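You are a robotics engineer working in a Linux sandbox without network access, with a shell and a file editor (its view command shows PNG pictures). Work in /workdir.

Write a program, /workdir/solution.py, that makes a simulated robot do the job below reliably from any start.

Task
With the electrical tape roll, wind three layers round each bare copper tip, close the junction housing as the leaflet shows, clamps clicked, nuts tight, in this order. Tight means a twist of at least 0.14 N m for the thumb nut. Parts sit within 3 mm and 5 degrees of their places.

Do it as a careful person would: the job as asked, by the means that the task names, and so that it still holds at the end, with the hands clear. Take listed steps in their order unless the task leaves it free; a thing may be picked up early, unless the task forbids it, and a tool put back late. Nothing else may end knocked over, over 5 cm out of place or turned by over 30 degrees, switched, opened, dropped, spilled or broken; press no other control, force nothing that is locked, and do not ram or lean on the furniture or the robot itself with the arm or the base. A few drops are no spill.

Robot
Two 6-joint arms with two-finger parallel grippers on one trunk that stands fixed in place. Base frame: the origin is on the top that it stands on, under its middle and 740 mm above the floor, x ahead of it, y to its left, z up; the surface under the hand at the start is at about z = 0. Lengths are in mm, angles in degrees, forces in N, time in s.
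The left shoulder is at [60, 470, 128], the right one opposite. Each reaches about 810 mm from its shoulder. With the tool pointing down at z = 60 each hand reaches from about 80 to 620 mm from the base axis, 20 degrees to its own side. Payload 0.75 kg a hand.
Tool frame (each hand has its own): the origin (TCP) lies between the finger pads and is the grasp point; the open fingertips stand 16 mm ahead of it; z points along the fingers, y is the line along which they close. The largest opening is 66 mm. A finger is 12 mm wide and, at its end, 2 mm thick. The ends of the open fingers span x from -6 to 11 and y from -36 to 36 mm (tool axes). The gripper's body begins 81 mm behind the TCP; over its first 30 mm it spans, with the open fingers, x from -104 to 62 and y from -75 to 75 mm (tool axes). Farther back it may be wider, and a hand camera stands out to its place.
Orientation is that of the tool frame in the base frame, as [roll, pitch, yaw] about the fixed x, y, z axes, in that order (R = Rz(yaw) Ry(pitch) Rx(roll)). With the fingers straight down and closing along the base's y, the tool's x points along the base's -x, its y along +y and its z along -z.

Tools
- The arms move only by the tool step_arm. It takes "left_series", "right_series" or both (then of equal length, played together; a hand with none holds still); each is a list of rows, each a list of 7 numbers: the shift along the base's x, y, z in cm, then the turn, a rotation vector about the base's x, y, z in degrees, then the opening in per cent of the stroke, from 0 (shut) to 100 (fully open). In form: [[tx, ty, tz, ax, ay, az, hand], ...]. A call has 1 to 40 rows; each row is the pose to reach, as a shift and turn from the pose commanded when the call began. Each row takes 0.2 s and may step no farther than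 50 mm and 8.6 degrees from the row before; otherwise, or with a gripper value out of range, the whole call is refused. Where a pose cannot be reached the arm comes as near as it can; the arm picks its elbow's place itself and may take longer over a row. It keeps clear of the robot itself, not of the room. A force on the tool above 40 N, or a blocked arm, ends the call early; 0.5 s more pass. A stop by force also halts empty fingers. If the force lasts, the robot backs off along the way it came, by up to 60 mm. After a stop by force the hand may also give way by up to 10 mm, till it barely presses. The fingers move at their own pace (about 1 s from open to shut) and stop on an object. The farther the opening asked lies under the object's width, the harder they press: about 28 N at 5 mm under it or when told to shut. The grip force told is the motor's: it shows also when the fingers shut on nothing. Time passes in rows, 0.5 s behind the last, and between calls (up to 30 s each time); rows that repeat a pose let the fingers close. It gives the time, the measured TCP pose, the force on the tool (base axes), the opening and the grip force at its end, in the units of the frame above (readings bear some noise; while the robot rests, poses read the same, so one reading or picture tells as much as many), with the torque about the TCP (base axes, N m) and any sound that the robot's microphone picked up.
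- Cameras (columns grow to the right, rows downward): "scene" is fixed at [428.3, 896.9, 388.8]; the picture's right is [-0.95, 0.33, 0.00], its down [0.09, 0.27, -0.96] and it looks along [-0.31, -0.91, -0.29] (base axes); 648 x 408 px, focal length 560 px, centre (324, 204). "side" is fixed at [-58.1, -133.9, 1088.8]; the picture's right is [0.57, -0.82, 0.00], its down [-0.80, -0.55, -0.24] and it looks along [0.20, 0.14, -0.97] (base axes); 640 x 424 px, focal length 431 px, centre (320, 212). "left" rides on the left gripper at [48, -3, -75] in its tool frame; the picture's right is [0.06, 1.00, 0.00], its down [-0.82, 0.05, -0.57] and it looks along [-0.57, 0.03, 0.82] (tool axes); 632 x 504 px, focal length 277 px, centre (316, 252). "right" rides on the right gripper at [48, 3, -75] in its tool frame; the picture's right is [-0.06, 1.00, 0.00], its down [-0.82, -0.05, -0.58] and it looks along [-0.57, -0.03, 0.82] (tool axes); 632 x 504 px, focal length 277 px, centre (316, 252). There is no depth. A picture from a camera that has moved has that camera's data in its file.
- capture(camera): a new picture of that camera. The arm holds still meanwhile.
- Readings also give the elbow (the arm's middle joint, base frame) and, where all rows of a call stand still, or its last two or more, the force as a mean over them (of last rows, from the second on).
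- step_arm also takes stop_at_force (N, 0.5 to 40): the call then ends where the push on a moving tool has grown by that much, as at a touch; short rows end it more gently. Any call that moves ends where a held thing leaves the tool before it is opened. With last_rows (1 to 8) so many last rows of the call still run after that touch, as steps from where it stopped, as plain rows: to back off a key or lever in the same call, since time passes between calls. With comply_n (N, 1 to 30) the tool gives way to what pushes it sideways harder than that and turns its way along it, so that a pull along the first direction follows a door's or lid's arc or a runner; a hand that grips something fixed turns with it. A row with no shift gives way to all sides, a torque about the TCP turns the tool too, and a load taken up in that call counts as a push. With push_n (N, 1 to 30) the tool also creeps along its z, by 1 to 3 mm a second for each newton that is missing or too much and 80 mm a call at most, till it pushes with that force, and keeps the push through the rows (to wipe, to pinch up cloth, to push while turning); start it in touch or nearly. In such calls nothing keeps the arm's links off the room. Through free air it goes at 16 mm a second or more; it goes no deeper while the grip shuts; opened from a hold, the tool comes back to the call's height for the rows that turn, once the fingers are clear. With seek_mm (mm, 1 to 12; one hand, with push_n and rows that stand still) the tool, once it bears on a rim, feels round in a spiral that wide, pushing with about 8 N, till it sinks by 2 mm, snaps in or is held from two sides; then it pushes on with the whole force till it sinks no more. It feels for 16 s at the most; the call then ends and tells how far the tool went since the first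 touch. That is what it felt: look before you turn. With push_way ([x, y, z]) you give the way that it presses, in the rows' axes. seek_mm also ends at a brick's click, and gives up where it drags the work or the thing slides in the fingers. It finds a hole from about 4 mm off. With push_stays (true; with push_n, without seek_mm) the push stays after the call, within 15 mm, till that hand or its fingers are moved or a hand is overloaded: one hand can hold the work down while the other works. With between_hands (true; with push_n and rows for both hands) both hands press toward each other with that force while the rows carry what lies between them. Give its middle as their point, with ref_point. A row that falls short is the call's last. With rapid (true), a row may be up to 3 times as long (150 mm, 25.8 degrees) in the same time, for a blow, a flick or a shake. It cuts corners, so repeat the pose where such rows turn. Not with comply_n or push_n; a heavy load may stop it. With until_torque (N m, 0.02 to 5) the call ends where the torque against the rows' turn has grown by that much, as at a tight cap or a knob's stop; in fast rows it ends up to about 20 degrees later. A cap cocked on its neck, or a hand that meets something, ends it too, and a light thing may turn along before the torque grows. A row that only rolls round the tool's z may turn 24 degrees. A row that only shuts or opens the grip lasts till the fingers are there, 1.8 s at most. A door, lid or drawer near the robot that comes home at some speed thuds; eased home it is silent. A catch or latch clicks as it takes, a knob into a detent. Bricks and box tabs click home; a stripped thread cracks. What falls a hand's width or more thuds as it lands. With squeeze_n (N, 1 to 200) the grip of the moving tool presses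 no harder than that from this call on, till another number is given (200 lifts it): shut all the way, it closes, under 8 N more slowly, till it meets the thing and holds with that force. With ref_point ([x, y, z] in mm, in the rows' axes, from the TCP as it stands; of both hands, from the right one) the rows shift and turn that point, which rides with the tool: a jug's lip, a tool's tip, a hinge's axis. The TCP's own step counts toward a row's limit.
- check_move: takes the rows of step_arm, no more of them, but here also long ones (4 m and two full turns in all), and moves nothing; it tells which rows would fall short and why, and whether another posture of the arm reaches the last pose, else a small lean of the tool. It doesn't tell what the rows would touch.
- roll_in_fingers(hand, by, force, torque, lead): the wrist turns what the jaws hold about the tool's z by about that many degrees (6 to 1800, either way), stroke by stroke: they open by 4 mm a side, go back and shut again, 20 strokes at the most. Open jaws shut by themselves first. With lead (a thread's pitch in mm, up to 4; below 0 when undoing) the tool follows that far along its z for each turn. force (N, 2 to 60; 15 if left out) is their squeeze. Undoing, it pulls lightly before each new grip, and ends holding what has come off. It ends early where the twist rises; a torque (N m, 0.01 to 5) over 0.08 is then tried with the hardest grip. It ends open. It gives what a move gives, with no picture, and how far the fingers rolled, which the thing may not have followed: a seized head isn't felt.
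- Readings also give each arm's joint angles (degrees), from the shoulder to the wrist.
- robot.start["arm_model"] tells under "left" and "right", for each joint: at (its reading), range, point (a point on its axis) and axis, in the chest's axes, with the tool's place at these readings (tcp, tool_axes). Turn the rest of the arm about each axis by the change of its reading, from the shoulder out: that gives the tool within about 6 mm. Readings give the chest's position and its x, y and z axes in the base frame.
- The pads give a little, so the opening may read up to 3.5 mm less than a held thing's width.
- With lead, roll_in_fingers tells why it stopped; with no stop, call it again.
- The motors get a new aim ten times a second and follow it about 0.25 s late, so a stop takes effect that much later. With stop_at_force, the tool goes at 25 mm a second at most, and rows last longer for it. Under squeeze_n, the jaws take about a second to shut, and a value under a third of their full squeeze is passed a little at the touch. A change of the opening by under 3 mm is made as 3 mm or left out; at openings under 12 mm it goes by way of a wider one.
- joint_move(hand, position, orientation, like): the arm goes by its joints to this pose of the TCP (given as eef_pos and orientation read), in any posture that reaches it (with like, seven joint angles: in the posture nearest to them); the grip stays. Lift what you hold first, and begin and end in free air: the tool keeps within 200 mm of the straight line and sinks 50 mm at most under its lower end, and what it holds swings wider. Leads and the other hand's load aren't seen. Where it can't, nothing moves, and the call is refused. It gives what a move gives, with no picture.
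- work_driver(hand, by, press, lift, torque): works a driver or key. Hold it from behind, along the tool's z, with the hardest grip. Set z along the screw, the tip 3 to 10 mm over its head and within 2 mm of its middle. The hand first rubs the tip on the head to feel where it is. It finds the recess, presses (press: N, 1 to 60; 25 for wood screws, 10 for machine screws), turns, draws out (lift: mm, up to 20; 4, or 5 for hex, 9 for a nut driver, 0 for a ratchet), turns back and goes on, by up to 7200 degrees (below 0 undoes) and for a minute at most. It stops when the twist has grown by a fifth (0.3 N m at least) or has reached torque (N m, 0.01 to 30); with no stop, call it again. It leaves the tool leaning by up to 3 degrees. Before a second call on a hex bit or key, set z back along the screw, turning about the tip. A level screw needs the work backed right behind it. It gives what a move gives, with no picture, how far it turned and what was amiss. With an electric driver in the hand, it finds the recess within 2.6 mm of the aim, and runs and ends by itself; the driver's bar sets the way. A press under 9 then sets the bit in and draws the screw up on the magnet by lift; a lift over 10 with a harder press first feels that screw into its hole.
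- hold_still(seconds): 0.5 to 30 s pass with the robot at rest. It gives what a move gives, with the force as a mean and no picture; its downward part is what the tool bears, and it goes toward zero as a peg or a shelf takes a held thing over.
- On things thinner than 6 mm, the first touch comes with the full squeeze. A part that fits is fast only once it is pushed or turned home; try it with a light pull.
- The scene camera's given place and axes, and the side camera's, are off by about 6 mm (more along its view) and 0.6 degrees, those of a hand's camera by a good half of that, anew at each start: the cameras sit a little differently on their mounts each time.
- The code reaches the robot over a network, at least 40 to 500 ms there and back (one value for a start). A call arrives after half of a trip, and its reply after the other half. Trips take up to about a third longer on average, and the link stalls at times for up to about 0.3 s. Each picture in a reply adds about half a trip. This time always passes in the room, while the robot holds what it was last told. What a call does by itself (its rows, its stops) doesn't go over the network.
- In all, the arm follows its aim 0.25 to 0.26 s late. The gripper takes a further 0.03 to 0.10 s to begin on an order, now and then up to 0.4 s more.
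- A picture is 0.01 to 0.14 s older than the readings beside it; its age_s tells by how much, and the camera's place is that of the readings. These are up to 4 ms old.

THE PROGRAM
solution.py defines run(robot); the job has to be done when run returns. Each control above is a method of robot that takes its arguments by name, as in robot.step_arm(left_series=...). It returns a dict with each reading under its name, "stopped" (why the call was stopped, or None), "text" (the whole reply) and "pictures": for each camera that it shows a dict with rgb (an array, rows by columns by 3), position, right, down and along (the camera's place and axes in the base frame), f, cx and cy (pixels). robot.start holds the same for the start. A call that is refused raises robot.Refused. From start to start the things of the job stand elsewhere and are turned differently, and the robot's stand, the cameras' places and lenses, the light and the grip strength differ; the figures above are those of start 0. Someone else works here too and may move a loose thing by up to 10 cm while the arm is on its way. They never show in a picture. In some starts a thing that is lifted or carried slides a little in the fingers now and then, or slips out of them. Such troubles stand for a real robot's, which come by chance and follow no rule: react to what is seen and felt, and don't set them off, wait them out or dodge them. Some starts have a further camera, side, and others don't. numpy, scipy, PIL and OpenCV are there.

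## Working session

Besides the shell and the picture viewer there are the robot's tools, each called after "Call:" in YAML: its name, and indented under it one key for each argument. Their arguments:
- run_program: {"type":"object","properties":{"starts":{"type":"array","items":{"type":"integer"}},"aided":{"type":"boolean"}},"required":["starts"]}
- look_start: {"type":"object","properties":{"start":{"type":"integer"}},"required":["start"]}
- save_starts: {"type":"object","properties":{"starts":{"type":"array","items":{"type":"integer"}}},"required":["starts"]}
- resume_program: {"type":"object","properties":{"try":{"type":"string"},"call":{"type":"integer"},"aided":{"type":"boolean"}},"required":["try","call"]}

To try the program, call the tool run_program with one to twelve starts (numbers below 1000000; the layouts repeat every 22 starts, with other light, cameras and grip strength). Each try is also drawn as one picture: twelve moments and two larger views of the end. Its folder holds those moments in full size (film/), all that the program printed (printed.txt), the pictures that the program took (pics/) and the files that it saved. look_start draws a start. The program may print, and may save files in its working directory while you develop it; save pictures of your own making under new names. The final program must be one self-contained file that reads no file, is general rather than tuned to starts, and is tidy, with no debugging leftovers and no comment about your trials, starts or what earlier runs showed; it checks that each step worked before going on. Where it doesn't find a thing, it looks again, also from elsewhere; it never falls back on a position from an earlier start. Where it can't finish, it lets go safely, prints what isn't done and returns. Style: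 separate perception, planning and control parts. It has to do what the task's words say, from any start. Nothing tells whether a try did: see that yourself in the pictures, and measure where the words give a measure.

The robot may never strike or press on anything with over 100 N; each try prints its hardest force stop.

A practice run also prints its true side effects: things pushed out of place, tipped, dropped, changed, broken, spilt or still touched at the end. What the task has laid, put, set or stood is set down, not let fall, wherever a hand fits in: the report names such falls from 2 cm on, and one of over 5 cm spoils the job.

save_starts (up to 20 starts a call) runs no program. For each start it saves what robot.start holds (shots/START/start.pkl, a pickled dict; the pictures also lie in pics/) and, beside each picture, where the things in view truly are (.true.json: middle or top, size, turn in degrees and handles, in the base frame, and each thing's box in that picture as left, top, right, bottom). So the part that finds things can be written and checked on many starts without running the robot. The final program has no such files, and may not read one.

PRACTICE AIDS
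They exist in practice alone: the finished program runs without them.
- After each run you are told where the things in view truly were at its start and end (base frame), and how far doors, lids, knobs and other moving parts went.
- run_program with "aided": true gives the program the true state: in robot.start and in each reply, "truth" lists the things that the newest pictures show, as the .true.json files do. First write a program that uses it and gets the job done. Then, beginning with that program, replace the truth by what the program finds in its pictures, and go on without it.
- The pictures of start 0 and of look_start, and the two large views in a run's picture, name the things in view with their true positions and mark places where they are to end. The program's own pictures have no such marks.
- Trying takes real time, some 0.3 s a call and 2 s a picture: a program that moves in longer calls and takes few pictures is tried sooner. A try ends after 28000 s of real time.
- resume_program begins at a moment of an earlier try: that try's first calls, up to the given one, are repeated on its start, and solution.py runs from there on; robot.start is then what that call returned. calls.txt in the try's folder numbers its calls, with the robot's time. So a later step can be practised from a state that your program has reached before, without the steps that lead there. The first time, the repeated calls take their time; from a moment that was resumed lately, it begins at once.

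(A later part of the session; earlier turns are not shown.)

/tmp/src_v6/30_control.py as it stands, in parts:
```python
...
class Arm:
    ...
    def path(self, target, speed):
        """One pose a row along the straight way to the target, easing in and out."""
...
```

Call:
run_program:
  starts: [187,188,189,190,191,192,193,194,195,196,197,207]

```text
start 187: the program ran to its end; ended at 1308 s after 762 calls; force stops 0; side effects: none; picture: runs/035_start187/film.png
truly, at the start (base frame, mm): electrical tape roll middle [25.0, -205.0, 9.0], turned -58.0 degrees; junction housing middle [180.0, 0.0, 29.0], turned -90.0 degrees; junction cover middle [221.0, 321.0, 10.0], turned -74.0 degrees; lead clamp middle [308.0, -12.0, 8.0], turned 10.0 degrees; thumb nut middle [86.0, -90.0, 8.0], turned 133.0 degrees; lead clamp middle [37.0, 223.0, 8.0], turned 88.0 degrees; thumb nut middle [154.0, -302.0, 8.0], turned -160.0 degrees; taping card middle [500.0, -274.0, 133.0], turned -93.0 degrees; leaflet middle [507.0, 174.0, 133.0], turned -91.0 degrees; red twisted joint middle [166.0, 45.0, 62.0], turned to 0.0 degrees (shut 0.0, open 90.0); blue twisted joint middle [194.0, -45.0, 62.0], turned to 0.0 degrees (shut 0.0, open 90.0); jointed plug lead middle [311.0, 281.0, 5.0]; dead lead plug middle [361.0, 490.0, 8.0], turned -175.0 degrees
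truly, at the end (base frame, mm): electrical tape roll middle [27.0, -203.0, 9.0], turned -64.0 degrees; junction housing middle [180.0, 0.0, 29.0], turned -90.0 degrees; junction cover middle [181.0, -1.0, 58.0], turned -90.0 degrees; lead clamp middle [180.0, 112.0, 22.0], turned 90.0 degrees; thumb nut middle [180.0, -64.0, 60.0], turned -113.0 degrees; lead clamp middle [180.0, -112.0, 22.0], turned 90.0 degrees; thumb nut middle [180.0, 64.0, 60.0], turned 52.0 degrees; jointed plug lead middle [311.0, 281.0, 5.0]; dead lead plug middle [361.0, 490.0, 8.0], turned -175.0 degrees; taping card middle [500.0, -274.0, 133.0], turned -93.0 degrees; leaflet middle [507.0, 174.0, 133.0], turned -91.0 degrees
truly, parts that move: red twisted joint turns from 0 (shut) to 90 (open) degrees: 0 at the start, 0 to 90 on the way, 90 at the end; blue twisted joint turns from 0 (shut) to 90 (open) degrees: 0 at the start, 0 to 90 on the way, 90 at the end
Trouble with the left clamp: the lead clamp has left the fingers
All steps are done.

start 188: the program ran to its end; ended at 1506 s after 689 calls; force stops 0; side effects: none; picture: runs/035_start188/film.png
truly, at the start (base frame, mm): electrical tape roll middle [22.0, -300.0, 9.0], turned -84.0 degrees; junction housing middle [180.0, -100.0, 29.0], turned -90.0 degrees; junction cover middle [227.0, 227.0, 10.0], turned -64.0 degrees; lead clamp middle [80.0, 118.0, 8.0], turned 49.0 degrees; thumb nut middle [332.0, -167.0, 8.0], turned 180.0 degrees; lead clamp middle [79.0, 257.0, 8.0], turned 75.0 degrees; thumb nut middle [357.0, -243.0, 8.0], turned 101.0 degrees; leaflet middle [509.0, 119.0, 133.0], turned -93.0 degrees; jointed plug lead middle [310.0, 181.0, 5.0]; blue twisted joint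 middle [194.0, -145.0, 62.0], turned to 0.0 degrees (shut 0.0, open 90.0); red twisted joint middle [166.0, -55.0, 62.0], turned to 0.0 degrees (shut 0.0, open 90.0); taping card middle [512.0, -316.0, 133.0], turned -101.0 degrees; dead lead plug middle [361.0, 390.0, 8.0], turned -175.0 degrees
truly, at the end (base frame, mm): electrical tape roll middle [26.0, -302.0, 9.0], turned -84.0 degrees; junction housing middle [180.0, -100.0, 29.0], turned -90.0 degrees; junction cover middle [180.0, -100.0, 58.0], turned -90.0 degrees; lead clamp middle [180.0, 12.0, 22.0], turned -89.0 degrees; thumb nut middle [180.0, -164.0, 60.0], turned -87.0 degrees; lead clamp middle [180.0, -212.0, 22.0], turned -90.0 degrees; thumb nut middle [180.0, -36.0, 60.0], turned -74.0 degrees; dead lead plug middle [361.0, 390.0, 8.0], turned -175.0 degrees; jointed plug lead middle [310.0, 181.0, 5.0]; taping card middle [512.0, -316.0, 133.0], turned -101.0 degrees; red twisted joint middle [166.0, -93.0, 24.0], turned to 90.0 degrees (shut 0.0, open 90.0); leaflet middle [509.0, 119.0, 133.0], turned -93.0 degrees
truly, parts that move: blue twisted joint turns from 0 (shut) to 90 (open) degrees: 0 at the start, 0 to 90 on the way, 90 at the end; red twisted joint turns from 0 (shut) to 90 (open) degrees: 0 at the start, 0 to 90 on the way, 90 at the end
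All steps are done.

start 189: the program ran to its end; ended at 1299 s after 738 calls; force stops 0; side effects: none; picture: runs/035_start189/film.png
truly, at the start (base frame, mm): electrical tape roll middle [160.0, -225.0, 9.0], turned 3.0 degrees; junction housing middle [180.0, 0.0, 29.0], turned -90.0 degrees; junction cover middle [230.0, 280.0, 10.0], turned -96.0 degrees; lead clamp middle [38.0, 207.0, 8.0], turned 87.0 degrees; thumb nut middle [296.0, -36.0, 8.0], turned 132.0 degrees; lead clamp middle [131.0, 259.0, 8.0], turned 87.0 degrees; thumb nut middle [72.0, -85.0, 8.0], turned -70.0 degrees; blue twisted joint middle [194.0, -45.0, 62.0], turned to 0.0 degrees (shut 0.0, open 90.0); red twisted joint middle [166.0, 45.0, 62.0], turned to 0.0 degrees (shut 0.0, open 90.0); dead lead plug middle [361.0, 490.0, 8.0], turned -175.0 degrees; leaflet middle [482.0, 168.0, 133.0], turned -88.0 degrees; jointed plug lead middle [311.0, 281.0, 5.0]; taping card middle [474.0, -262.0, 133.0], turned -84.0 degrees
truly, at the end (base frame, mm): electrical tape roll middle [162.0, -223.0, 9.0], turned 3.0 degrees; junction housing middle [180.0, 0.0, 29.0], turned -90.0 degrees; junction cover middle [179.0, 1.0, 58.0], turned -90.0 degrees; lead clamp middle [180.0, -112.0, 22.0], turned -90.0 degrees; thumb nut middle [180.0, 64.0, 60.0], turned -11.0 degrees; lead clamp middle [180.0, 112.0, 22.0], turned 90.0 degrees; thumb nut middle [180.0, -64.0, 60.0], turned 31.0 degrees; jointed plug lead middle [311.0, 281.0, 5.0]; dead lead plug middle [361.0, 490.0, 8.0], turned -175.0 degrees; taping card middle [474.0, -262.0, 133.0], turned -84.0 degrees; leaflet middle [482.0, 168.0, 133.0], turned -88.0 degrees
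truly, parts that move: blue twisted joint turns from 0 (shut) to 90 (open) degrees: 0 at the start, 0 to 90 on the way, 90 at the end; red twisted joint turns from 0 (shut) to 90 (open) degrees: 0 at the start, 0 to 90 on the way, 90 at the end
Trouble with the left nut: the fingers have lost the nut
All steps are done.

start 190: the program ran to its end; ended at 1238 s after 677 calls; force stops 0; side effects: none; picture: runs/035_start190/film.png
truly, at the start (base frame, mm): electrical tape roll middle [49.0, -289.0, 9.0], turned -30.0 degrees; junction housing middle [180.0, 0.0, 29.0], turned -90.0 degrees; junction cover middle [56.0, 210.0, 10.0], turned -173.0 degrees; lead clamp middle [278.0, -56.0, 8.0], turned -16.0 degrees; thumb nut middle [198.0, -353.0, 8.0], turned -50.0 degrees; lead clamp middle [48.0, 328.0, 8.0], turned 35.0 degrees; thumb nut middle [272.0, -298.0, 8.0], turned -119.0 degrees; dead lead plug middle [361.0, 490.0, 8.0], turned -175.0 degrees; taping card middle [503.0, -280.0, 133.0], turned -104.0 degrees; jointed plug lead middle [311.0, 281.0, 5.0]; leaflet middle [492.0, 147.0, 133.0], turned -89.0 degrees
truly, at the end (base frame, mm): electrical tape roll middle [52.0, -288.0, 9.0], turned -29.0 degrees; junction housing middle [180.0, 0.0, 29.0], turned -90.0 degrees; junction cover middle [180.0, -1.0, 58.0], turned -90.0 degrees; lead clamp middle [180.0, 112.0, 22.0], turned 90.0 degrees; thumb nut middle [180.0, -64.0, 60.0], turned -172.0 degrees; lead clamp middle [180.0, -112.0, 22.0], turned -90.0 degrees; thumb nut middle [180.0, 64.0, 60.0], turned 110.0 degrees; jointed plug lead middle [311.0, 281.0, 5.0]; dead lead plug middle [361.0, 490.0, 8.0], turned -175.0 degrees; taping card middle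 [503.0, -280.0, 133.0], turned -104.0 degrees; leaflet middle [492.0, 147.0, 133.0], turned -89.0 degrees
truly, parts that move: red twisted joint turns from 0 (shut) to 90 (open) degrees: 0 at the start, 0 to 90 on the way, 90 at the end; blue twisted joint turns from 0 (shut) to 90 (open) degrees: 0 at the start, 0 to 90 on the way, 90 at the end
All steps are done.

start 191: the program ran to its end; ended at 1383 s after 705 calls; force stops 0; side effects: none; picture: runs/035_start191/film.png
truly, at the start (base frame, mm): electrical tape roll middle [60.0, -325.0, 9.0], turned -130.0 degrees; junction housing middle [180.0, -100.0, 29.0], turned -90.0 degrees; junction cover middle [105.0, 223.0, 10.0], turned -173.0 degrees; lead clamp middle [112.0, 114.0, 8.0], turned -109.0 degrees; thumb nut middle [270.0, -483.0, 8.0], turned 104.0 degrees; lead clamp middle [51.0, -110.0, 8.0], turned 146.0 degrees; thumb nut middle [191.0, -542.0, 8.0], turned 102.0 degrees; dead lead plug middle [361.0, 390.0, 8.0], turned -175.0 degrees; taping card middle [478.0, -354.0, 133.0], turned -88.0 degrees; blue twisted joint middle [194.0, -145.0, 62.0], turned to 0.0 degrees (shut 0.0, open 90.0); jointed plug lead middle [311.0, 181.0, 5.0]; red twisted joint middle [166.0, -55.0, 62.0], turned to 0.0 degrees (shut 0.0, open 90.0)
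truly, at the end (base frame, mm): electrical tape roll middle [63.0, -323.0, 9.0], turned -132.0 degrees; junction housing middle [180.0, -100.0, 29.0], turned -90.0 degrees; junction cover middle [180.0, -100.0, 58.0], turned 90.0 degrees; lead clamp middle [180.0, 12.0, 22.0], turned 90.0 degrees; thumb nut middle [180.0, -36.0, 60.0], turned 17.0 degrees; lead clamp middle [180.0, -212.0, 22.0], turned -92.0 degrees; thumb nut middle [180.0, -164.0, 60.0], turned -46.0 degrees; dead lead plug middle [361.0, 390.0, 8.0], turned -175.0 degrees; taping card middle [478.0, -354.0, 133.0], turned -88.0 degrees; jointed plug lead middle [311.0, 181.0, 5.0]; blue twisted joint middle [194.0, -107.0, 24.0], turned to 90.0 degrees (shut 0.0, open 90.0); red twisted joint middle [166.0, -93.0, 24.0], turned to 90.0 degrees (shut 0.0, open 90.0)
truly, parts that move: blue twisted joint turns from 0 (shut) to 90 (open) degrees: 0 at the start, 0 to 90 on the way, 90 at the end; red twisted joint turns from 0 (shut) to 90 (open) degrees: 0 at the start, 0 to 90 on the way, 90 at the end
All steps are done.

start 192: the program ran to its end; ended at 1152 s after 666 calls; force stops 0; side effects: none; picture: runs/035_start192/film.png
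truly, at the start (base frame, mm): electrical tape roll middle [32.0, -260.0, 9.0], turned -69.0 degrees; junction housing middle [180.0, 0.0, 29.0], turned -90.0 degrees; junction cover middle [269.0, 313.0, 10.0], turned -88.0 degrees; lead clamp middle [72.0, 161.0, 8.0], turned 112.0 degrees; thumb nut middle [283.0, -308.0, 8.0], turned 55.0 degrees; lead clamp middle [18.0, 265.0, 8.0], turned -7.0 degrees; thumb nut middle [173.0, -268.0, 8.0], turned 116.0 degrees; taping card middle [485.0, -291.0, 133.0], turned -82.0 degrees; red twisted joint middle [166.0, 45.0, 62.0], turned to 0.0 degrees (shut 0.0, open 90.0); blue twisted joint middle [194.0, -45.0, 62.0], turned to 0.0 degrees (shut 0.0, open 90.0); leaflet middle [522.0, 98.0, 133.0], turned -87.0 degrees; jointed plug lead middle [311.0, 281.0, 5.0]
truly, at the end (base frame, mm): electrical tape roll middle [34.0, -257.0, 9.0], turned -69.0 degrees; junction housing middle [180.0, 0.0, 29.0], turned -90.0 degrees; junction cover middle [180.0, 0.0, 58.0], turned -90.0 degrees; lead clamp middle [180.0, -112.0, 22.0], turned 92.0 degrees; thumb nut middle [180.0, -64.0, 60.0], turned -82.0 degrees; lead clamp middle [180.0, 112.0, 22.0], turned 91.0 degrees; thumb nut middle [180.0, 64.0, 60.0], turned -80.0 degrees; jointed plug lead middle [311.0, 281.0, 5.0]; dead lead plug middle [361.0, 490.0, 8.0], turned -175.0 degrees; taping card middle [485.0, -291.0, 133.0], turned -82.0 degrees
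truly, parts that move: red twisted joint turns from 0 (shut) to 90 (open) degrees: 0 at the start, 0 to 90 on the way, 90 at the end; blue twisted joint turns from 0 (shut) to 90 (open) degrees: 0 at the start, 0 to 90 on the way, 90 at the end
All steps are done.

start 193: the program ran to its end; ended at 1283 s after 708 calls; force stops 0; side effects: none; picture: runs/035_start193/film.png
truly, at the start (base frame, mm): electrical tape roll middle [23.0, -237.0, 9.0], turned -134.0 degrees; junction housing middle [180.0, 0.0, 29.0], turned -90.0 degrees; junction cover middle [185.0, 294.0, 10.0], turned -109.0 degrees; lead clamp middle [26.0, 146.0, 8.0], turned -40.0 degrees; thumb nut middle [74.0, 92.0, 8.0], turned -26.0 degrees; lead clamp middle [62.0, 221.0, 8.0], turned -16.0 degrees; thumb nut middle [173.0, -329.0, 8.0], turned 40.0 degrees; blue twisted joint middle [194.0, -45.0, 62.0], turned to 0.0 degrees (shut 0.0, open 90.0); red twisted joint middle [166.0, 45.0, 62.0], turned to 0.0 degrees (shut 0.0, open 90.0); leaflet middle [525.0, 123.0, 133.0], turned -87.0 degrees; jointed plug lead middle [311.0, 281.0, 5.0]; taping card middle [495.0, -253.0, 133.0], turned -94.0 degrees; dead lead plug middle [361.0, 490.0, 8.0], turned -175.0 degrees
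truly, at the end (base frame, mm): electrical tape roll middle [25.0, -237.0, 9.0], turned -130.0 degrees; junction housing middle [180.0, 0.0, 29.0], turned -90.0 degrees; junction cover middle [180.0, 1.0, 58.0], turned -90.0 degrees; lead clamp middle [180.0, 112.0, 22.0], turned 92.0 degrees; thumb nut middle [180.0, 64.0, 60.0], turned 53.0 degrees; lead clamp middle [180.0, -112.0, 22.0], turned -91.0 degrees; thumb nut middle [180.0, -64.0, 60.0], turned -83.0 degrees; jointed plug lead middle [311.0, 281.0, 5.0]; dead lead plug middle [361.0, 490.0, 8.0], turned -175.0 degrees; taping card middle [495.0, -253.0, 133.0], turned -94.0 degrees
truly, parts that move: blue twisted joint turns from 0 (shut) to 90 (open) degrees: 0 at the start, 0 to 90 on the way, 90 at the end; red twisted joint turns from 0 (shut) to 90 (open) degrees: 0 at the start, 0 to 90 on the way, 90 at the end
All steps are done.

start 194: the program ran to its end; ended at 1445 s after 736 calls; force stops 0; side effects: none; picture: runs/035_start194/film.png
truly, at the start (base frame, mm): electrical tape roll middle [175.0, -287.0, 9.0], turned 8.0 degrees; junction housing middle [180.0, 0.0, 29.0], turned -90.0 degrees; junction cover middle [163.0, 294.0, 10.0], turned -25.0 degrees; lead clamp middle [92.0, 99.0, 8.0], turned 72.0 degrees; thumb nut middle [30.0, -202.0, 8.0], turned -63.0 degrees; lead clamp middle [84.0, 180.0, 8.0], turned -13.0 degrees; thumb nut middle [325.0, -64.0, 8.0], turned -32.0 degrees; blue twisted joint middle [194.0, -45.0, 62.0], turned to 0.0 degrees (shut 0.0, open 90.0); leaflet middle [529.0, 142.0, 133.0], turned -89.0 degrees; red twisted joint middle [166.0, 45.0, 62.0], turned to 0.0 degrees (shut 0.0, open 90.0); taping card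 middle [482.0, -266.0, 133.0], turned -79.0 degrees; jointed plug lead middle [310.0, 281.0, 5.0]; dead lead plug middle [361.0, 490.0, 8.0], turned -175.0 degrees
truly, at the end (base frame, mm): electrical tape roll middle [175.0, -286.0, 9.0], turned 8.0 degrees; junction housing middle [180.0, 0.0, 29.0], turned -90.0 degrees; junction cover middle [181.0, 0.0, 58.0], turned -90.0 degrees; lead clamp middle [180.0, -112.0, 22.0], turned -90.0 degrees; thumb nut middle [180.0, -64.0, 60.0], turned 100.0 degrees; lead clamp middle [180.0, 112.0, 22.0], turned -90.0 degrees; thumb nut middle [180.0, 64.0, 60.0], turned -171.0 degrees; jointed plug lead middle [310.0, 281.0, 5.0]; dead lead plug middle [361.0, 490.0, 8.0], turned -175.0 degrees; taping card middle [482.0, -266.0, 133.0], turned -79.0 degrees; leaflet middle [529.0, 142.0, 133.0], turned -89.0 degrees; red twisted joint middle [166.0, 7.0, 24.0], turned to 90.0 degrees (shut 0.0, open 90.0)
truly, parts that move: blue twisted joint turns from 0 (shut) to 90 (open) degrees: 0 at the start, 0 to 90 on the way, 90 at the end; red twisted joint turns from 0 (shut) to 90 (open) degrees: 0 at the start, 0 to 90 on the way, 90 at the end
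All steps are done.

start 195: the program ran to its end; ended at 1449 s after 683 calls; force stops 0; side effects: none; picture: runs/035_start195/film.png
truly, at the start (base frame, mm): electrical tape roll middle [16.0, -184.0, 9.0], turned -169.0 degrees; junction housing middle [180.0, 0.0, 29.0], turned -90.0 degrees; junction cover middle [206.0, 334.0, 10.0], turned -95.0 degrees; lead clamp middle [121.0, 219.0, 8.0], turned -20.0 degrees; thumb nut middle [136.0, -302.0, 8.0], turned 17.0 degrees; lead clamp middle [14.0, 193.0, 8.0], turned 162.0 degrees; thumb nut middle [195.0, -272.0, 8.0], turned 9.0 degrees; blue twisted joint middle [194.0, -45.0, 62.0], turned to 0.0 degrees (shut 0.0, open 90.0); taping card middle [471.0, -247.0, 133.0], turned -91.0 degrees; leaflet middle [525.0, 143.0, 133.0], turned -87.0 degrees; red twisted joint middle [166.0, 45.0, 62.0], turned to 0.0 degrees (shut 0.0, open 90.0); jointed plug lead middle [310.0, 281.0, 5.0]; dead lead plug middle [361.0, 490.0, 8.0], turned -175.0 degrees
truly, at the end (base frame, mm): electrical tape roll middle [19.0, -184.0, 9.0], turned -169.0 degrees; junction housing middle [180.0, 0.0, 29.0], turned -90.0 degrees; junction cover middle [180.0, -1.0, 58.0], turned -90.0 degrees; lead clamp middle [180.0, -112.0, 22.0], turned -90.0 degrees; thumb nut middle [180.0, -64.0, 60.0], turned -174.0 degrees; lead clamp middle [180.0, 112.0, 22.0], turned -90.0 degrees; thumb nut middle [180.0, 64.0, 60.0], turned -160.0 degrees; jointed plug lead middle [310.0, 281.0, 5.0]; dead lead plug middle [361.0, 490.0, 8.0], turned -175.0 degrees; taping card middle [471.0, -247.0, 133.0], turned -91.0 degrees; leaflet middle [525.0, 143.0, 133.0], turned -87.0 degrees
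truly, parts that move: blue twisted joint turns from 0 (shut) to 90 (open) degrees: 0 at the start, 0 to 90 on the way, 90 at the end; red twisted joint turns from 0 (shut) to 90 (open) degrees: 0 at the start, 0 to 90 on the way, 90 at the end
All steps are done.

start 196: the program ran to its end; ended at 1379 s after 788 calls; force stops 0; side effects: none; picture: runs/035_start196/film.png
truly, at the start (base frame, mm): electrical tape roll middle [-1.0, -143.0, 9.0], turned 63.0 degrees; junction housing middle [180.0, -100.0, 29.0], turned -90.0 degrees; junction cover middle [229.0, 212.0, 10.0], turned -106.0 degrees; lead clamp middle [41.0, 169.0, 8.0], turned 70.0 degrees; thumb nut middle [243.0, -418.0, 8.0], turned -55.0 degrees; lead clamp middle [97.0, 257.0, 8.0], turned -70.0 degrees; thumb nut middle [158.0, -375.0, 8.0], turned -36.0 degrees; red twisted joint middle [166.0, -55.0, 62.0], turned to 0.0 degrees (shut 0.0, open 90.0); blue twisted joint middle [194.0, -145.0, 62.0], turned to 0.0 degrees (shut 0.0, open 90.0); leaflet middle [498.0, 69.0, 133.0], turned -84.0 degrees; taping card middle [499.0, -314.0, 133.0], turned -95.0 degrees; jointed plug lead middle [310.0, 181.0, 5.0]; dead lead plug middle [361.0, 390.0, 8.0], turned -175.0 degrees
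truly, at the end (base frame, mm): electrical tape roll middle [2.0, -144.0, 9.0], turned 67.0 degrees; junction housing middle [180.0, -100.0, 29.0], turned -90.0 degrees; junction cover middle [180.0, -101.0, 58.0], turned -90.0 degrees; lead clamp middle [180.0, -212.0, 22.0], turned -91.0 degrees; thumb nut middle [180.0, -36.0, 60.0], turned -162.0 degrees; lead clamp middle [180.0, 12.0, 22.0], turned 90.0 degrees; thumb nut middle [180.0, -164.0, 60.0], turned -130.0 degrees; dead lead plug middle [361.0, 390.0, 8.0], turned -175.0 degrees; jointed plug lead middle [310.0, 181.0, 5.0]; taping card middle [499.0, -314.0, 133.0], turned -95.0 degrees
truly, parts that move: red twisted joint turns from 0 (shut) to 90 (open) degrees: 0 at the start, 0 to 90 on the way, 90 at the end; blue twisted joint turns from 0 (shut) to 90 (open) degrees: 0 at the start, 0 to 90 on the way, 90 at the end
Trouble with the right nut: the thumb nut has left the fingers
All steps are done.

start 197: the program ran to its end; ended at 1321 s after 729 calls; force stops 1, the hardest at 44 N; side effects: none; picture: runs/035_start197/film.png
truly, at the start (base frame, mm): electrical tape roll middle [15.0, -293.0, 9.0], turned -116.0 degrees; junction housing middle [180.0, 0.0, 29.0], turned -90.0 degrees; junction cover middle [169.0, 303.0, 10.0], turned -166.0 degrees; lead clamp middle [319.0, 3.0, 8.0], turned 0.0 degrees; thumb nut middle [266.0, -256.0, 8.0], turned -130.0 degrees; lead clamp middle [73.0, 85.0, 8.0], turned -47.0 degrees; thumb nut middle [64.0, -204.0, 8.0], turned 12.0 degrees; blue twisted joint middle [194.0, -45.0, 62.0], turned to 0.0 degrees (shut 0.0, open 90.0); red twisted joint middle [166.0, 45.0, 62.0], turned to 0.0 degrees (shut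 0.0, open 90.0); taping card middle [496.0, -217.0, 133.0], turned -74.0 degrees; leaflet middle [522.0, 207.0, 133.0], turned -86.0 degrees; jointed plug lead middle [311.0, 281.0, 5.0]
truly, at the end (base frame, mm): electrical tape roll middle [17.0, -294.0, 9.0], turned -116.0 degrees; junction housing middle [180.0, 0.0, 29.0], turned -90.0 degrees; junction cover middle [179.0, -1.0, 58.0], turned 90.0 degrees; lead clamp middle [180.0, -112.0, 22.0], turned 90.0 degrees; thumb nut middle [180.0, -64.0, 60.0], turned 99.0 degrees; lead clamp middle [180.0, 112.0, 22.0], turned -90.0 degrees; thumb nut middle [180.0, 64.0, 60.0], turned -160.0 degrees; jointed plug lead middle [311.0, 281.0, 5.0]; dead lead plug middle [361.0, 490.0, 8.0], turned -175.0 degrees; taping card middle [496.0, -217.0, 133.0], turned -74.0 degrees; leaflet middle [522.0, 207.0, 133.0], turned -86.0 degrees
truly, parts that move: blue twisted joint turns from 0 (shut) to 90 (open) degrees: 0 at the start, 0 to 90 on the way, 90 at the end; red twisted joint turns from 0 (shut) to 90 (open) degrees: 0 at the start, 0 to 90 on the way, 90 at the end
All steps are done.

start 207: the program ran to its end; ended at 1543 s after 713 calls; force stops 0; side effects: none; picture: runs/035_start207/film.png
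truly, at the start (base frame, mm): electrical tape roll middle [39.0, -326.0, 9.0], turned -61.0 degrees; junction housing middle [180.0, 0.0, 29.0], turned -90.0 degrees; junction cover middle [238.0, 447.0, 10.0], turned -55.0 degrees; lead clamp middle [88.0, 230.0, 8.0], turned -123.0 degrees; thumb nut middle [43.0, -105.0, 8.0], turned 116.0 degrees; lead clamp middle [20.0, 280.0, 8.0], turned -42.0 degrees; taping card middle [492.0, -294.0, 133.0], turned -81.0 degrees; jointed plug lead middle [311.0, 281.0, 5.0]; dead lead plug middle [361.0, 490.0, 8.0], turned -175.0 degrees; leaflet middle [497.0, 98.0, 133.0], turned -88.0 degrees; red twisted joint middle [166.0, 45.0, 62.0], turned to 0.0 degrees (shut 0.0, open 90.0)
truly, at the end (base frame, mm): electrical tape roll middle [39.0, -328.0, 9.0], turned -59.0 degrees; junction housing middle [180.0, 0.0, 29.0], turned -90.0 degrees; junction cover middle [180.0, 0.0, 58.0], turned 90.0 degrees; lead clamp middle [180.0, -112.0, 22.0], turned -90.0 degrees; thumb nut middle [180.0, -64.0, 60.0], turned 34.0 degrees; lead clamp middle [180.0, 112.0, 22.0], turned -89.0 degrees; thumb nut middle [180.0, 64.0, 60.0], turned 23.0 degrees; jointed plug lead middle [311.0, 281.0, 5.0]; dead lead plug middle [361.0, 490.0, 8.0], turned -175.0 degrees; taping card middle [492.0, -294.0, 133.0], turned -81.0 degrees; leaflet middle [497.0, 98.0, 133.0], turned -88.0 degrees
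truly, parts that move: red twisted joint turns from 0 (shut) to 90 (open) degrees: 0 at the start, 0 to 90 on the way, 90 at the end; blue twisted joint turns from 0 (shut) to 90 (open) degrees: 0 at the start, 0 to 90 on the way, 90 at the end
All steps are done.
```

```bash
cd /workdir && cat /tmp/tp2.py; cat /tmp/sl.py; grep -i -E "stop|force" runs/035_start197/calls.txt | head; cat src/90_job.py | sed -n 1,290p
```

```text
import glob,json,os,numpy as np,cv2
def cam(f):
    j=json.load(open(f)); j=j.get('camera',j) if isinstance(j.get('camera'),dict) else j
    return np.array(j['position'])
ref=cam('runs/033_start133/pics/375_right.json')
tiles=[]
for s in [*range(145,155),163,185]:
    d=f'runs/034_start{s}'; y=-100 if s in (147,152) else 0
    fs=[f for f in glob.glob(d+'/pics/*_right.json') if 300<int(os.path.basename(f).split('_')[0])<560]
    f=min(fs,key=lambda f:np.linalg.norm(cam(f)-ref-(0,y,0)))
    im=cv2.imread(f[:-5]+'.png')[0:260,90:510]
    im=np.clip(255*(im/255.)**0.75,0,255).astype(np.uint8)
    cv2.putText(im,f'{s} {os.path.basename(f)[:-5]}',(5,20),0,0.55,(0,255,255),2); tiles.append(im)
cv2.imwrite('/tmp/tp2.png',np.vstack([np.hstack(tiles[i:i+3]) for i in range(0,12,3)]))
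import sys,glob,json,os,numpy as np
for d in sys.argv[1:]:
    fs=sorted(glob.glob(d+'/pics/*.json'),key=lambda f:int(os.path.basename(f).split('_')[0]))
    fs=[f for f in fs if 'true' not in f and ('left' in f or 'right' in f)]
    P=[]
    for f in fs:
        j=json.load(open(f)); p=j.get('position') or j.get('camera',{}).get('position')
        P.append(p)
    N=[os.path.basename(f)[:-5] for f in fs]
    for i in range(20,len(N)-12):
        if all('left' in n for n in N[i:i+6]) and all('right' in n for n in N[i+6:i+12]) and all(p[2]>280 for p in P[i:i+12]):
            print(d,'before',N[i-3:i],[np.round(p).tolist() for p in P[i-1:i]],'after',N[i+12:i+15],[np.round(p).tolist() for p in P[i+12:i+15]])


# ======================================================================================
# The job
# ======================================================================================

class Job:
    """The steps of the job. Each one checks its result, and can be begun anew after a trouble."""

    ATTEMPTS = 5
    TIDYING = "putting the roll back"           # the one step that no other depends on
    LAYERS, OVERLAP = 3, 0.5        # turns of tape
    TAPE_OVERHANG = 2.0             # by which the tape is wider than the copper, on each side
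    TEAR_OFF = (90.0, 140.0)        # the lifts that tear the tape
    STROKE_START, STROKE = -155.0, 315.0        # of the last joint, when it turns a nut
    TIGHT, SURELY_TIGHT = 0.30, 0.42            # N m as read, the joint's friction included

    def __init__(self, robot):
        self.bench = Workbench(robot)
        self.wound = set()          # the ends whose tips have their layers
        self.begun_nuts = {}        # for each end, the arm that went to its stud and the nut's pose

    @property
    def scene(self):
        return self.bench.scene

    def steps(self):
        ends = {1: "left", -1: "right"}
        return ([("finding the housing and the parts", self.bench.get_bearings)]
                + [(f"taping the {ends[side]} tip", partial(self.tape, side)) for side in ends]
                + [(self.TIDYING, self.put_roll_back)]
                + [(f"bending the {ends[side]} joint", partial(self.bend, side)) for side in ends]
                + [(f"the {ends[side]} clamp", partial(self.clamp, side)) for side in ends]
                + [("the cover", self.cover)]
                + [(f"the {ends[side]} nut", partial(self.nut, side)) for side in ends])

    def attempt(self, name, step):
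        """Do a step. Whatever stops it, be that a trouble, a refused call or a failed
        computation: free the hands, look again and begin it anew."""
        for again in range(self.ATTEMPTS):
            try:
                if again and self.bench.has_bearings:
                    self.bench.free_hands()
                    self.bench.look_again()
                step()
                return True
            except Exception as trouble:
                print(f"Trouble with {name}: {trouble}")
        return False

    def draw_back(self):
        return self.attempt("drawing the hands back", self.bench.free_hands)

    # ---- Tape

    def holder(self):
        return next((arm for arm in self.bench.arms if arm.held), None)

    def tape(self, side):
        bench, errand = self.bench, taping_errand(self.scene)
        for rounds_left in (3, 2, 1, 0):
            arm = self.holder() or bench.fetch(errand)[0]
            _, level = best_pose(self.scene, arm, arm.held.part, arm.held.grasp, errand.goals,
                                 errand.shifts)
            if level is None:
                raise Trouble("no room to circle the tip")
            tip = Pose(copper(self.scene, side), level.R)
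            start = touching_side(arm, arm.placing(tip), tip.p)
            bench.travel(arm, arm.placing(tip.shifted(ORBIT * heading(start) + Z * 40)), within=3)
            bench.look_at_held(arm)
            if rounds_left > 1 and not arm.holds_well:
                bench.put_aside(arm)
                continue
            try:
                if side not in self.wound:
                    self.stick_on(arm, tip, heading(start))
                    if self.wind(arm, self.scene.end(side), tip, start):
                        self.wound.add(side)
            finally:
                self.tear_off(arm)
            if side in self.wound:
                return
        raise Trouble("the tape does not cover the copper")

    def stick_on(self, arm, tip, outward):
        """Press the roll's rim on the copper."""
        self.bench.align(arm, tip.shifted((ROLL.half[0] + 12) * outward), 0.8)
        arm.go(arm.placing(tip.shifted((ROLL.half[0] - 1) * outward)), 12, touching=True)
        arm.tether = tip.p

    def tear_off(self, arm):
        arm.tether = None
        for rise in self.TEAR_OFF if arm.held else ():
            arm.go(lifted(arm, arm.pose, rise), 70, touching=True)

    def wind(self, arm, end, tip, start):
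        """Circle the tip until both ends of the copper have had their layers.
        Returns whether the tape is seen to cover it."""
        def swing(angles):
            stopped = arm.follow([arm.placing(tip.shifted(ORBIT * heading(a))) for a in angles])
            if stopped:
                raise Trouble(f"the roll was held up: {stopped}")

        for _ in range(3):
            swing([start] * 2)
        layers = np.zeros(2)
        for angle in range(15, 360 * (self.LAYERS + 2), 15):
            swing(start - angle + np.array([10, 5, 0]))
            too_high = arm.carried.p[2] - tip.p[2]
            layers += (np.array([too_high, -too_high]) < self.TAPE_OVERHANG) * 15 / 360
            if layers.min() >= self.LAYERS + self.OVERLAP:
                return True
            if angle % 90 == 0:
                view = self.bench.look_at_held(arm)
                if angle == 720 and bare_copper(view, end):
                    return False
        return layers.min() >= self.LAYERS

    def put_roll_back(self):
        bench, home = self.bench, self.bench.homes[ROLL]
        if self.holder():
            bench.put_back(self.holder())
        if np.linalg.norm(bench.loose(ROLL)[0].pose.p - home.p) > 20:
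            bench.set_down(*bench.fetch(Errand(ROLL, alike(ROLL, home))))

    # ---- Joints, clamps and cover

    def bend(self, side):
        """Push a joint over into the box, with the hand of its own side."""
        bench, end = self.bench, self.scene.end(side)
        arm = next(arm for arm in bench.arms if arm.side == side)
        poses = [pusher(end, side, angle) for angle in np.linspace(-14, 103, 32)]
        arm.grip(arm.STROKE)
        bench.travel(arm, poses[0].shifted(Z * 60))
        bench.sight_housing(arm)
        arm.grip(0)
        arm.move(poses[0], 50, within=1.5)
        bench.sight_housing(arm)
        arm.move(poses[0], 50, within=1.5)
        arm.follow(poses[1:], touching=True)
        arm.rise(60)
        arm.grip(arm.STROKE)
        if (joint_angle(bench.sight_housing(arm), end) or 0) < 78:
            raise Trouble("the joint does not lie flat")
        self.scene.upright.discard(side)

    def put_on(self, kind, seat, pins):
        """Fetch a part, slip it over its pins and leave it there."""
        bench = self.bench
        arm, seat = bench.fetch(Errand(kind, alike(kind, seat)))
        part = arm.held.part
        bench.slip_on(arm, seat, pins)
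        bench.let_go(arm)
        bench.count_as_fitted(part, seat)
        bench.confirm(arm, part)
        return part

    def clamp(self, side):
        seat = self.scene.end(side) @ Pose((0, PIN_Y, BOARD[2] + CLAMP.half[2]))
        part = self.bench.part_at(CLAMP, seat) or self.put_on(CLAMP, seat, PIN_TOP - BOARD[2])
        for _ in range(3):
            if not self.bench.clicked():
                self.bench.press_on(part)
        if not self.bench.clicked():
            raise Trouble("the clamp does not click")
        self.bench.sounds.clear()

    def cover(self):
        bench, seat = self.bench, self.scene.housing @ Pose(Z * (BOX[2] + COVER.half[2]))
        if bench.part_at(COVER, seat):
            return
        # The cover hides the housing, so the empty hand takes its bearings there beforehand.
        plan = plan_carry(self.scene, bench.arms, bench.loose(COVER)[0],
                          Errand(COVER, alike(COVER, seat)))
        if plan.direct and plan.rating > 0:
            plan.arm.grip(plan.arm.STROKE)
            bench.travel(plan.arm, (plan.goal @ plan.grasp.tool).shifted(Z * 14), within=2)
            bench.sight_housing(plan.arm)
        self.put_on(COVER, seat, STUD_TOP - BOX[2])

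    # ---- Nuts

    def nut(self, side):
        bench = self.bench
        part = side in self.begun_nuts and self.nut_on_stud(*self.begun_nuts[side])
        if not part:
            top = self.scene.end(side) @ Pose((0, STUD_Y, STUD_TOP + NUT.half[2]))
            arm, top = bench.fetch(Errand(NUT, alike(NUT, top), GRASPS[NUT][:1]))
            part = arm.held.part
            top = min((top @ turn for turn in turns(5)), key=lambda pose: abs(
                arm.chain.joints(arm.placing(pose))[5] - self.STROKE_START))
            self.begun_nuts[side] = arm, top
            self.start_thread(arm, top)
        arm, top = self.begun_nuts[side]
        arm.held = None
        bench.count_as_fitted(part, top.shifted(-Z * 2))
        self.run_down(arm, part, top)
        bench.let_go(arm, 40)
        part.pose = top.shifted(-Z * THREAD_LENGTH)
        bench.confirm(arm, part)

    def nut_on_stud(self, arm, top):
        """The nut that an earlier attempt has left on this stud, or None."""
        part = Part(NUT, top.shifted(-Z * THREAD_LENGTH / 2))
        arm.grip(45)
        self.bench.travel(arm, (top @ GRASPS[NUT][0].tool).shifted(Z * 22), within=2)
        self.bench.sight_housing(arm)
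        self.scene.forget(part)
        return part if self.bench.measure_fitted(arm, part) else None

    def start_thread(self, arm, top):
        """Turn the held nut onto its stud until it stands a light pull."""
        self.bench.travel(arm, arm.placing(top.shifted(Z * 35)), within=2)
        self.bench.look_at_held(arm)
        for aside in (0, 1.5, -1.5):
            self.bench.lower_onto(arm, top.shifted(aside * arm.pose.R[:, 0]), 3)
            arm.roll(self.STROKE, 60)
            before = arm.pose
            arm.go(before.shifted(Z * 8), 20, touching=True)
            if arm.pose.p[2] < before.p[2] + 5:
                arm.go(before, 20, touching=True)
                return
            arm.go(before.shifted(Z * 20), 30)
            arm.roll(-self.STROKE, 110)
        raise Trouble("the nut does not take the thread")

    def regrip(self, arm, part, pad, squeeze):
        """Open, turn back to other flats and take the nut as seen, at this x of the pads."""
        def round_nut(x):
            return grasp_at(part.pose.p, (x, 0, 10.5), pointing_down(arm.pose.yaw + 180))

        arm.grip(33)
        if arm.miss(round_nut(0.5)) > 2.5:
            arm.move(round_nut(0.5), 20, within=1.5)
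        arm.roll(-NUT.FLATS * ((arm.q[5] - self.STROKE_START + 5) // NUT.FLATS), 100)
        seen = self.bench.measure_fitted(arm, part) or part.pose
        part.pose = part.pose.shifted((seen.p - part.pose.p) * (1, 1, 0.5))
        arm.move(round_nut(pad), 20, within=1.2)
        arm.grip(0, squeeze_n=squeeze)

    @staticmethod
    def turn_nut(arm, angle, speed, **options):
        stopped = arm.roll(angle, speed, **options)
        if arm.gap < 1.5 * NUT.half[0]:
            raise Trouble("the fingers have lost the nut")
        return stopped

    def run_down(self, arm, part, top):
        """Turn the nut stroke by stroke with a light grip, and tighten it where it stops."""
        seat = top.p[2] - THREAD_LENGTH
        for stroke in range(12):
            self.regrip(arm, part, 2, 17)
            before = arm.q[5]
            stopped = self.turn_nut(arm, self.STROKE_START + self.STROKE - before, 75,
                                    until_torque=0.06)
            sunk = THREAD_PITCH * (arm.q[5] - before) / 360
            part.pose = part.pose.shifted(-Z * min(sunk, part.pose.p[2] - seat))
            overdue = stroke * THREAD_PITCH * self.STROKE / 360 > THREAD_LENGTH - 1
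            if (stopped or overdue) and self.tighten(arm, part):
                return
        raise Trouble("the nut does not come down")

    def tighten(self, arm, part):
        """Turn the nut on in small steps with the hardest grip, until the twist is high or the
        nut's corners force the jaws open. Returns whether that came about."""
        self.regrip(arm, part, 3.5, 200)
        narrowest, hardest = arm.gap, 0.0
        for step in range(40):
            self.turn_nut(arm, 3, 15)
            twist = -arm.moment @ arm.reading.R[:, 2]
            narrowest, hardest = min(narrowest, arm.gap), max(hardest, twist)
            forced_open = arm.gap > narrowest + 0.45
            if hardest > (self.TIGHT if forced_open else self.SURELY_TIGHT):
                return True
            if step > 20 and twist < self.TIGHT / 2:
                break
        return False


def run(robot):
    job, not_done, can_go_on = Job(robot), [], True
    for name, step in job.steps():
        if not can_go_on:
            not_done.append(name)
        elif not job.attempt(name, step):
            not_done.append(name)
            can_go_on = job.draw_back() and name == job.TIDYING
    if can_go_on:
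        job.draw_back()
    print("Not done: " + ", ".join(not_done) if not_done else "All steps are done.")
```

```bash
cd /workdir && sed -e "s/\[\*range(145,155),163,185\]/[*range(187,198),207]/; s/034_start/035_start/; s/(147,152)/(188,191,196)/" /tmp/tp2.py > /tmp/tp3.py && python /tmp/tp3.py; python /tmp/sl.py runs/035_start*
```

```text
runs/035_start187 before ['377_left', '380_left', '389_left'] [[352.0, 3.0, 117.0]] after ['431_left', '436_left', '449_left'] [[339.0, 50.0, 135.0], [339.0, 49.0, 118.0], [338.0, 51.0, 114.0]]
runs/035_start189 before ['625_right', '631_right', '637_right'] [[219.0, 92.0, 142.0]] after ['680_right', '681_right', '688_right'] [[219.0, 92.0, 172.0], [219.0, 92.0, 172.0], [221.0, 93.0, 143.0]]
runs/035_start196 before ['707_right', '711_right', '721_right'] [[255.0, -216.0, 116.0]] after ['760_right', '761_right', '764_right'] [[216.0, -130.0, 174.0], [216.0, -130.0, 174.0], [271.0, -235.0, 133.0]]
```

View /tmp/tp2.png

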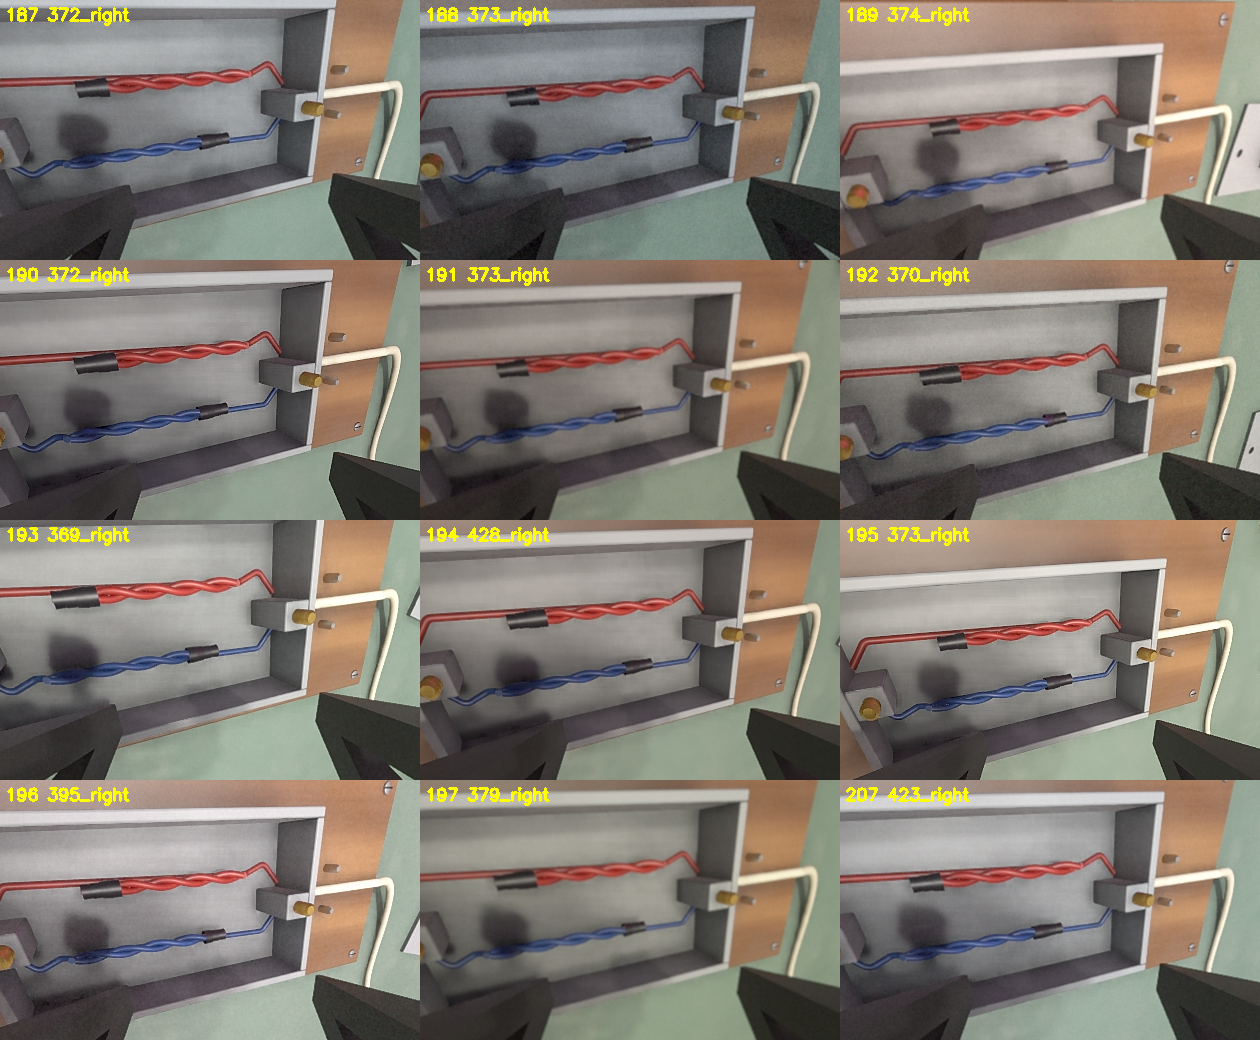

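```bash
cd /workdir && ls runs/035_start192/pics/*_right.png | awk -F/ '{print $NF}' | awk -F_ '$1>190 && $1<380' | tr '\n' ' '; python - <<'E'
import cv2,numpy as np
t=[]
for s,n,(x,y) in((192,370,(213,158)),(189,374,(218,166)),(196,395,(213,156)),(197,379,(213,149))):
    im=cv2.imread(f'runs/035_start{s}/pics/{n}_right.png')[y-25:y+25,90+x-35:90+x+35]
    im=np.clip(255*(im/255.)**0.7,0,255).astype(np.uint8)
    im=cv2.resize(im,None,fx=8,fy=8,interpolation=cv2.INTER_CUBIC); cv2.putText(im,str(s),(5,25),0,.8,(0,255,255),2); t.append(im)
cv2.imwrite('/tmp/z192.png',np.vstack([np.hstack(t[:2]),np.hstack(t[2:])]))
E
```

```text
194_right.png 202_right.png 211_right.png 214_right.png 226_right.png 234_right.png 241_right.png 249_right.png 257_right.png 264_right.png 272_right.png 279_right.png 287_right.png 294_right.png 301_right.png 309_right.png 316_right.png 324_right.png 330_right.png 362_right.png 365_right.png 370_right.png 
```

View /tmp/z192.png

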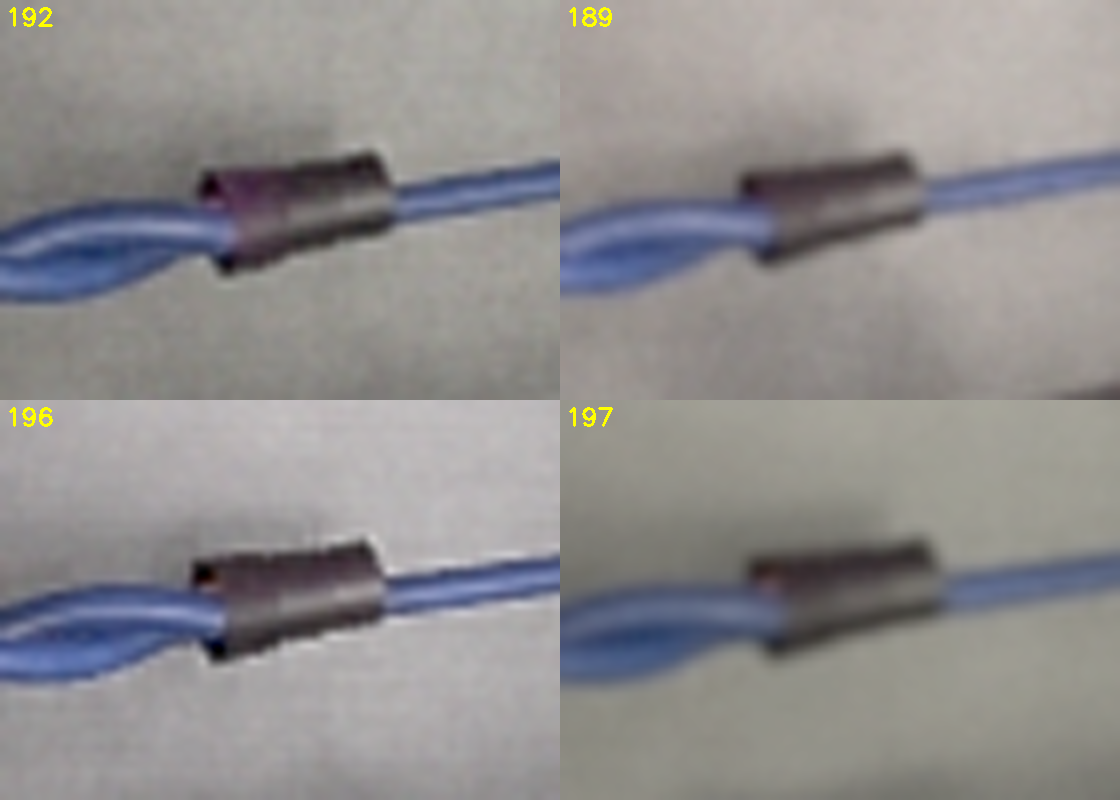

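```bash
cd /workdir && cat src/16_joints.py; grep -n "COPPER_LENGTH\b" src/*.py | head -3; python - <<'E'
import cv2,numpy as np,glob,json,os
t=[]
for s,y0 in((192,0),(196,-100)):
    fs=sorted(glob.glob(f'runs/035_start{s}/pics/*_*.json'))
    last=370 if s==192 else 395
    fs=[f for f in fs if last-70<int(os.path.basename(f)[:3])<last and 'true' not in f]
    print([os.path.basename(f)[:-5] for f in fs])
E
```

```text
# ---- The wire joints. `end` is the housing's frame, turned so that the joint lies at +y.

def joint_pixels(view, end, angle, lengths, offsets):
    """Pixels along a joint that is bent by this angle, a row for each offset from its axis."""
    axis = end.R @ rot(X * angle) @ Z
    points = end(JOINT_PIVOT) + np.outer(lengths, axis)
    aside = unit(np.cross(axis, points.mean(0) - view.camera.p))
    return view.project(points + np.outer(offsets, aside)[:, None])


def bare_copper(view, end):
    """Whether an upright tip shows copper rather than black tape."""
    pixels = joint_pixels(view, end, 0, JOINT_LENGTH - np.linspace(COPPER_LENGTH - 1.5, 2.5, 18),
                          np.linspace(-2, 2, 9))
    bare = (view.colour[..., 0] - view.colour[..., 2]) / 6 + np.maximum(view.grey - 50, 0) / 25
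    return np.convolve(sample(bare, pixels).mean(1), np.ones(5) / 5, "valid").min() > 1.2


def joint_angle(view, end):
    """By what angle a joint is bent, from its red or blue twist; None if it is not seen."""
    logs = np.log(view.colour + 8)
    colours = soft_step(view.redness, 0.6, 0.15), soft_step(logs[..., 2] - logs[..., 0], 0.5, 0.15)
    angles, scores = np.arange(-20, 101, 4), []
    for angle in angles:
        pixels = joint_pixels(view, end, angle, np.linspace(25, 62, 30), np.linspace(-4, 4, 17))
        scores.append(max(np.convolve(sample(colour, pixels).mean(1), np.ones(9) / 9, "valid").max()
                          for colour in colours))
    scores = np.array(scores)
    return angles[scores > 0.9 * scores.max()].mean() if scores.max() > 0.5 else None
src/00_geometry.py:175:JOINT_LENGTH, COPPER_LENGTH = 78.0, 12.5
src/16_joints.py:15:    pixels = joint_pixels(view, end, 0, JOINT_LENGTH - np.linspace(COPPER_LENGTH - 1.5, 2.5, 18),
src/20_planning.py:300:    return scene.end(side)(JOINT_PIVOT + Z * (JOINT_LENGTH - COPPER_LENGTH / 2))
['301_right', '309_right', '316_right', '324_right', '330_right', '349_left', '352_left', '357_left', '362_right', '365_right']
['327_right', '334_right', '341_right', '349_right', '356_right', '363_right', '374_left', '377_left', '382_left', '387_right', '390_right']
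```

```bash
cd /workdir && python - <<'E'
import cv2,numpy as np
t=[]
for s,n in((192,'211_right'),(192,'316_right'),(192,'324_right'),(192,'357_left'),(192,'362_right'),(192,'365_right')):
    im=cv2.imread(f'runs/035_start{s}/pics/{n}.png')[0:330,80:560]
    im=np.clip(255*(im/255.)**0.7,0,255).astype(np.uint8)
    cv2.putText(im,f'{s} {n}',(5,20),0,.6,(0,255,255),2); t.append(im)
cv2.imwrite('/tmp/z192.png',np.vstack([np.hstack(t[:3]),np.hstack(t[3:])]))
E
```

```text
(no output)
```

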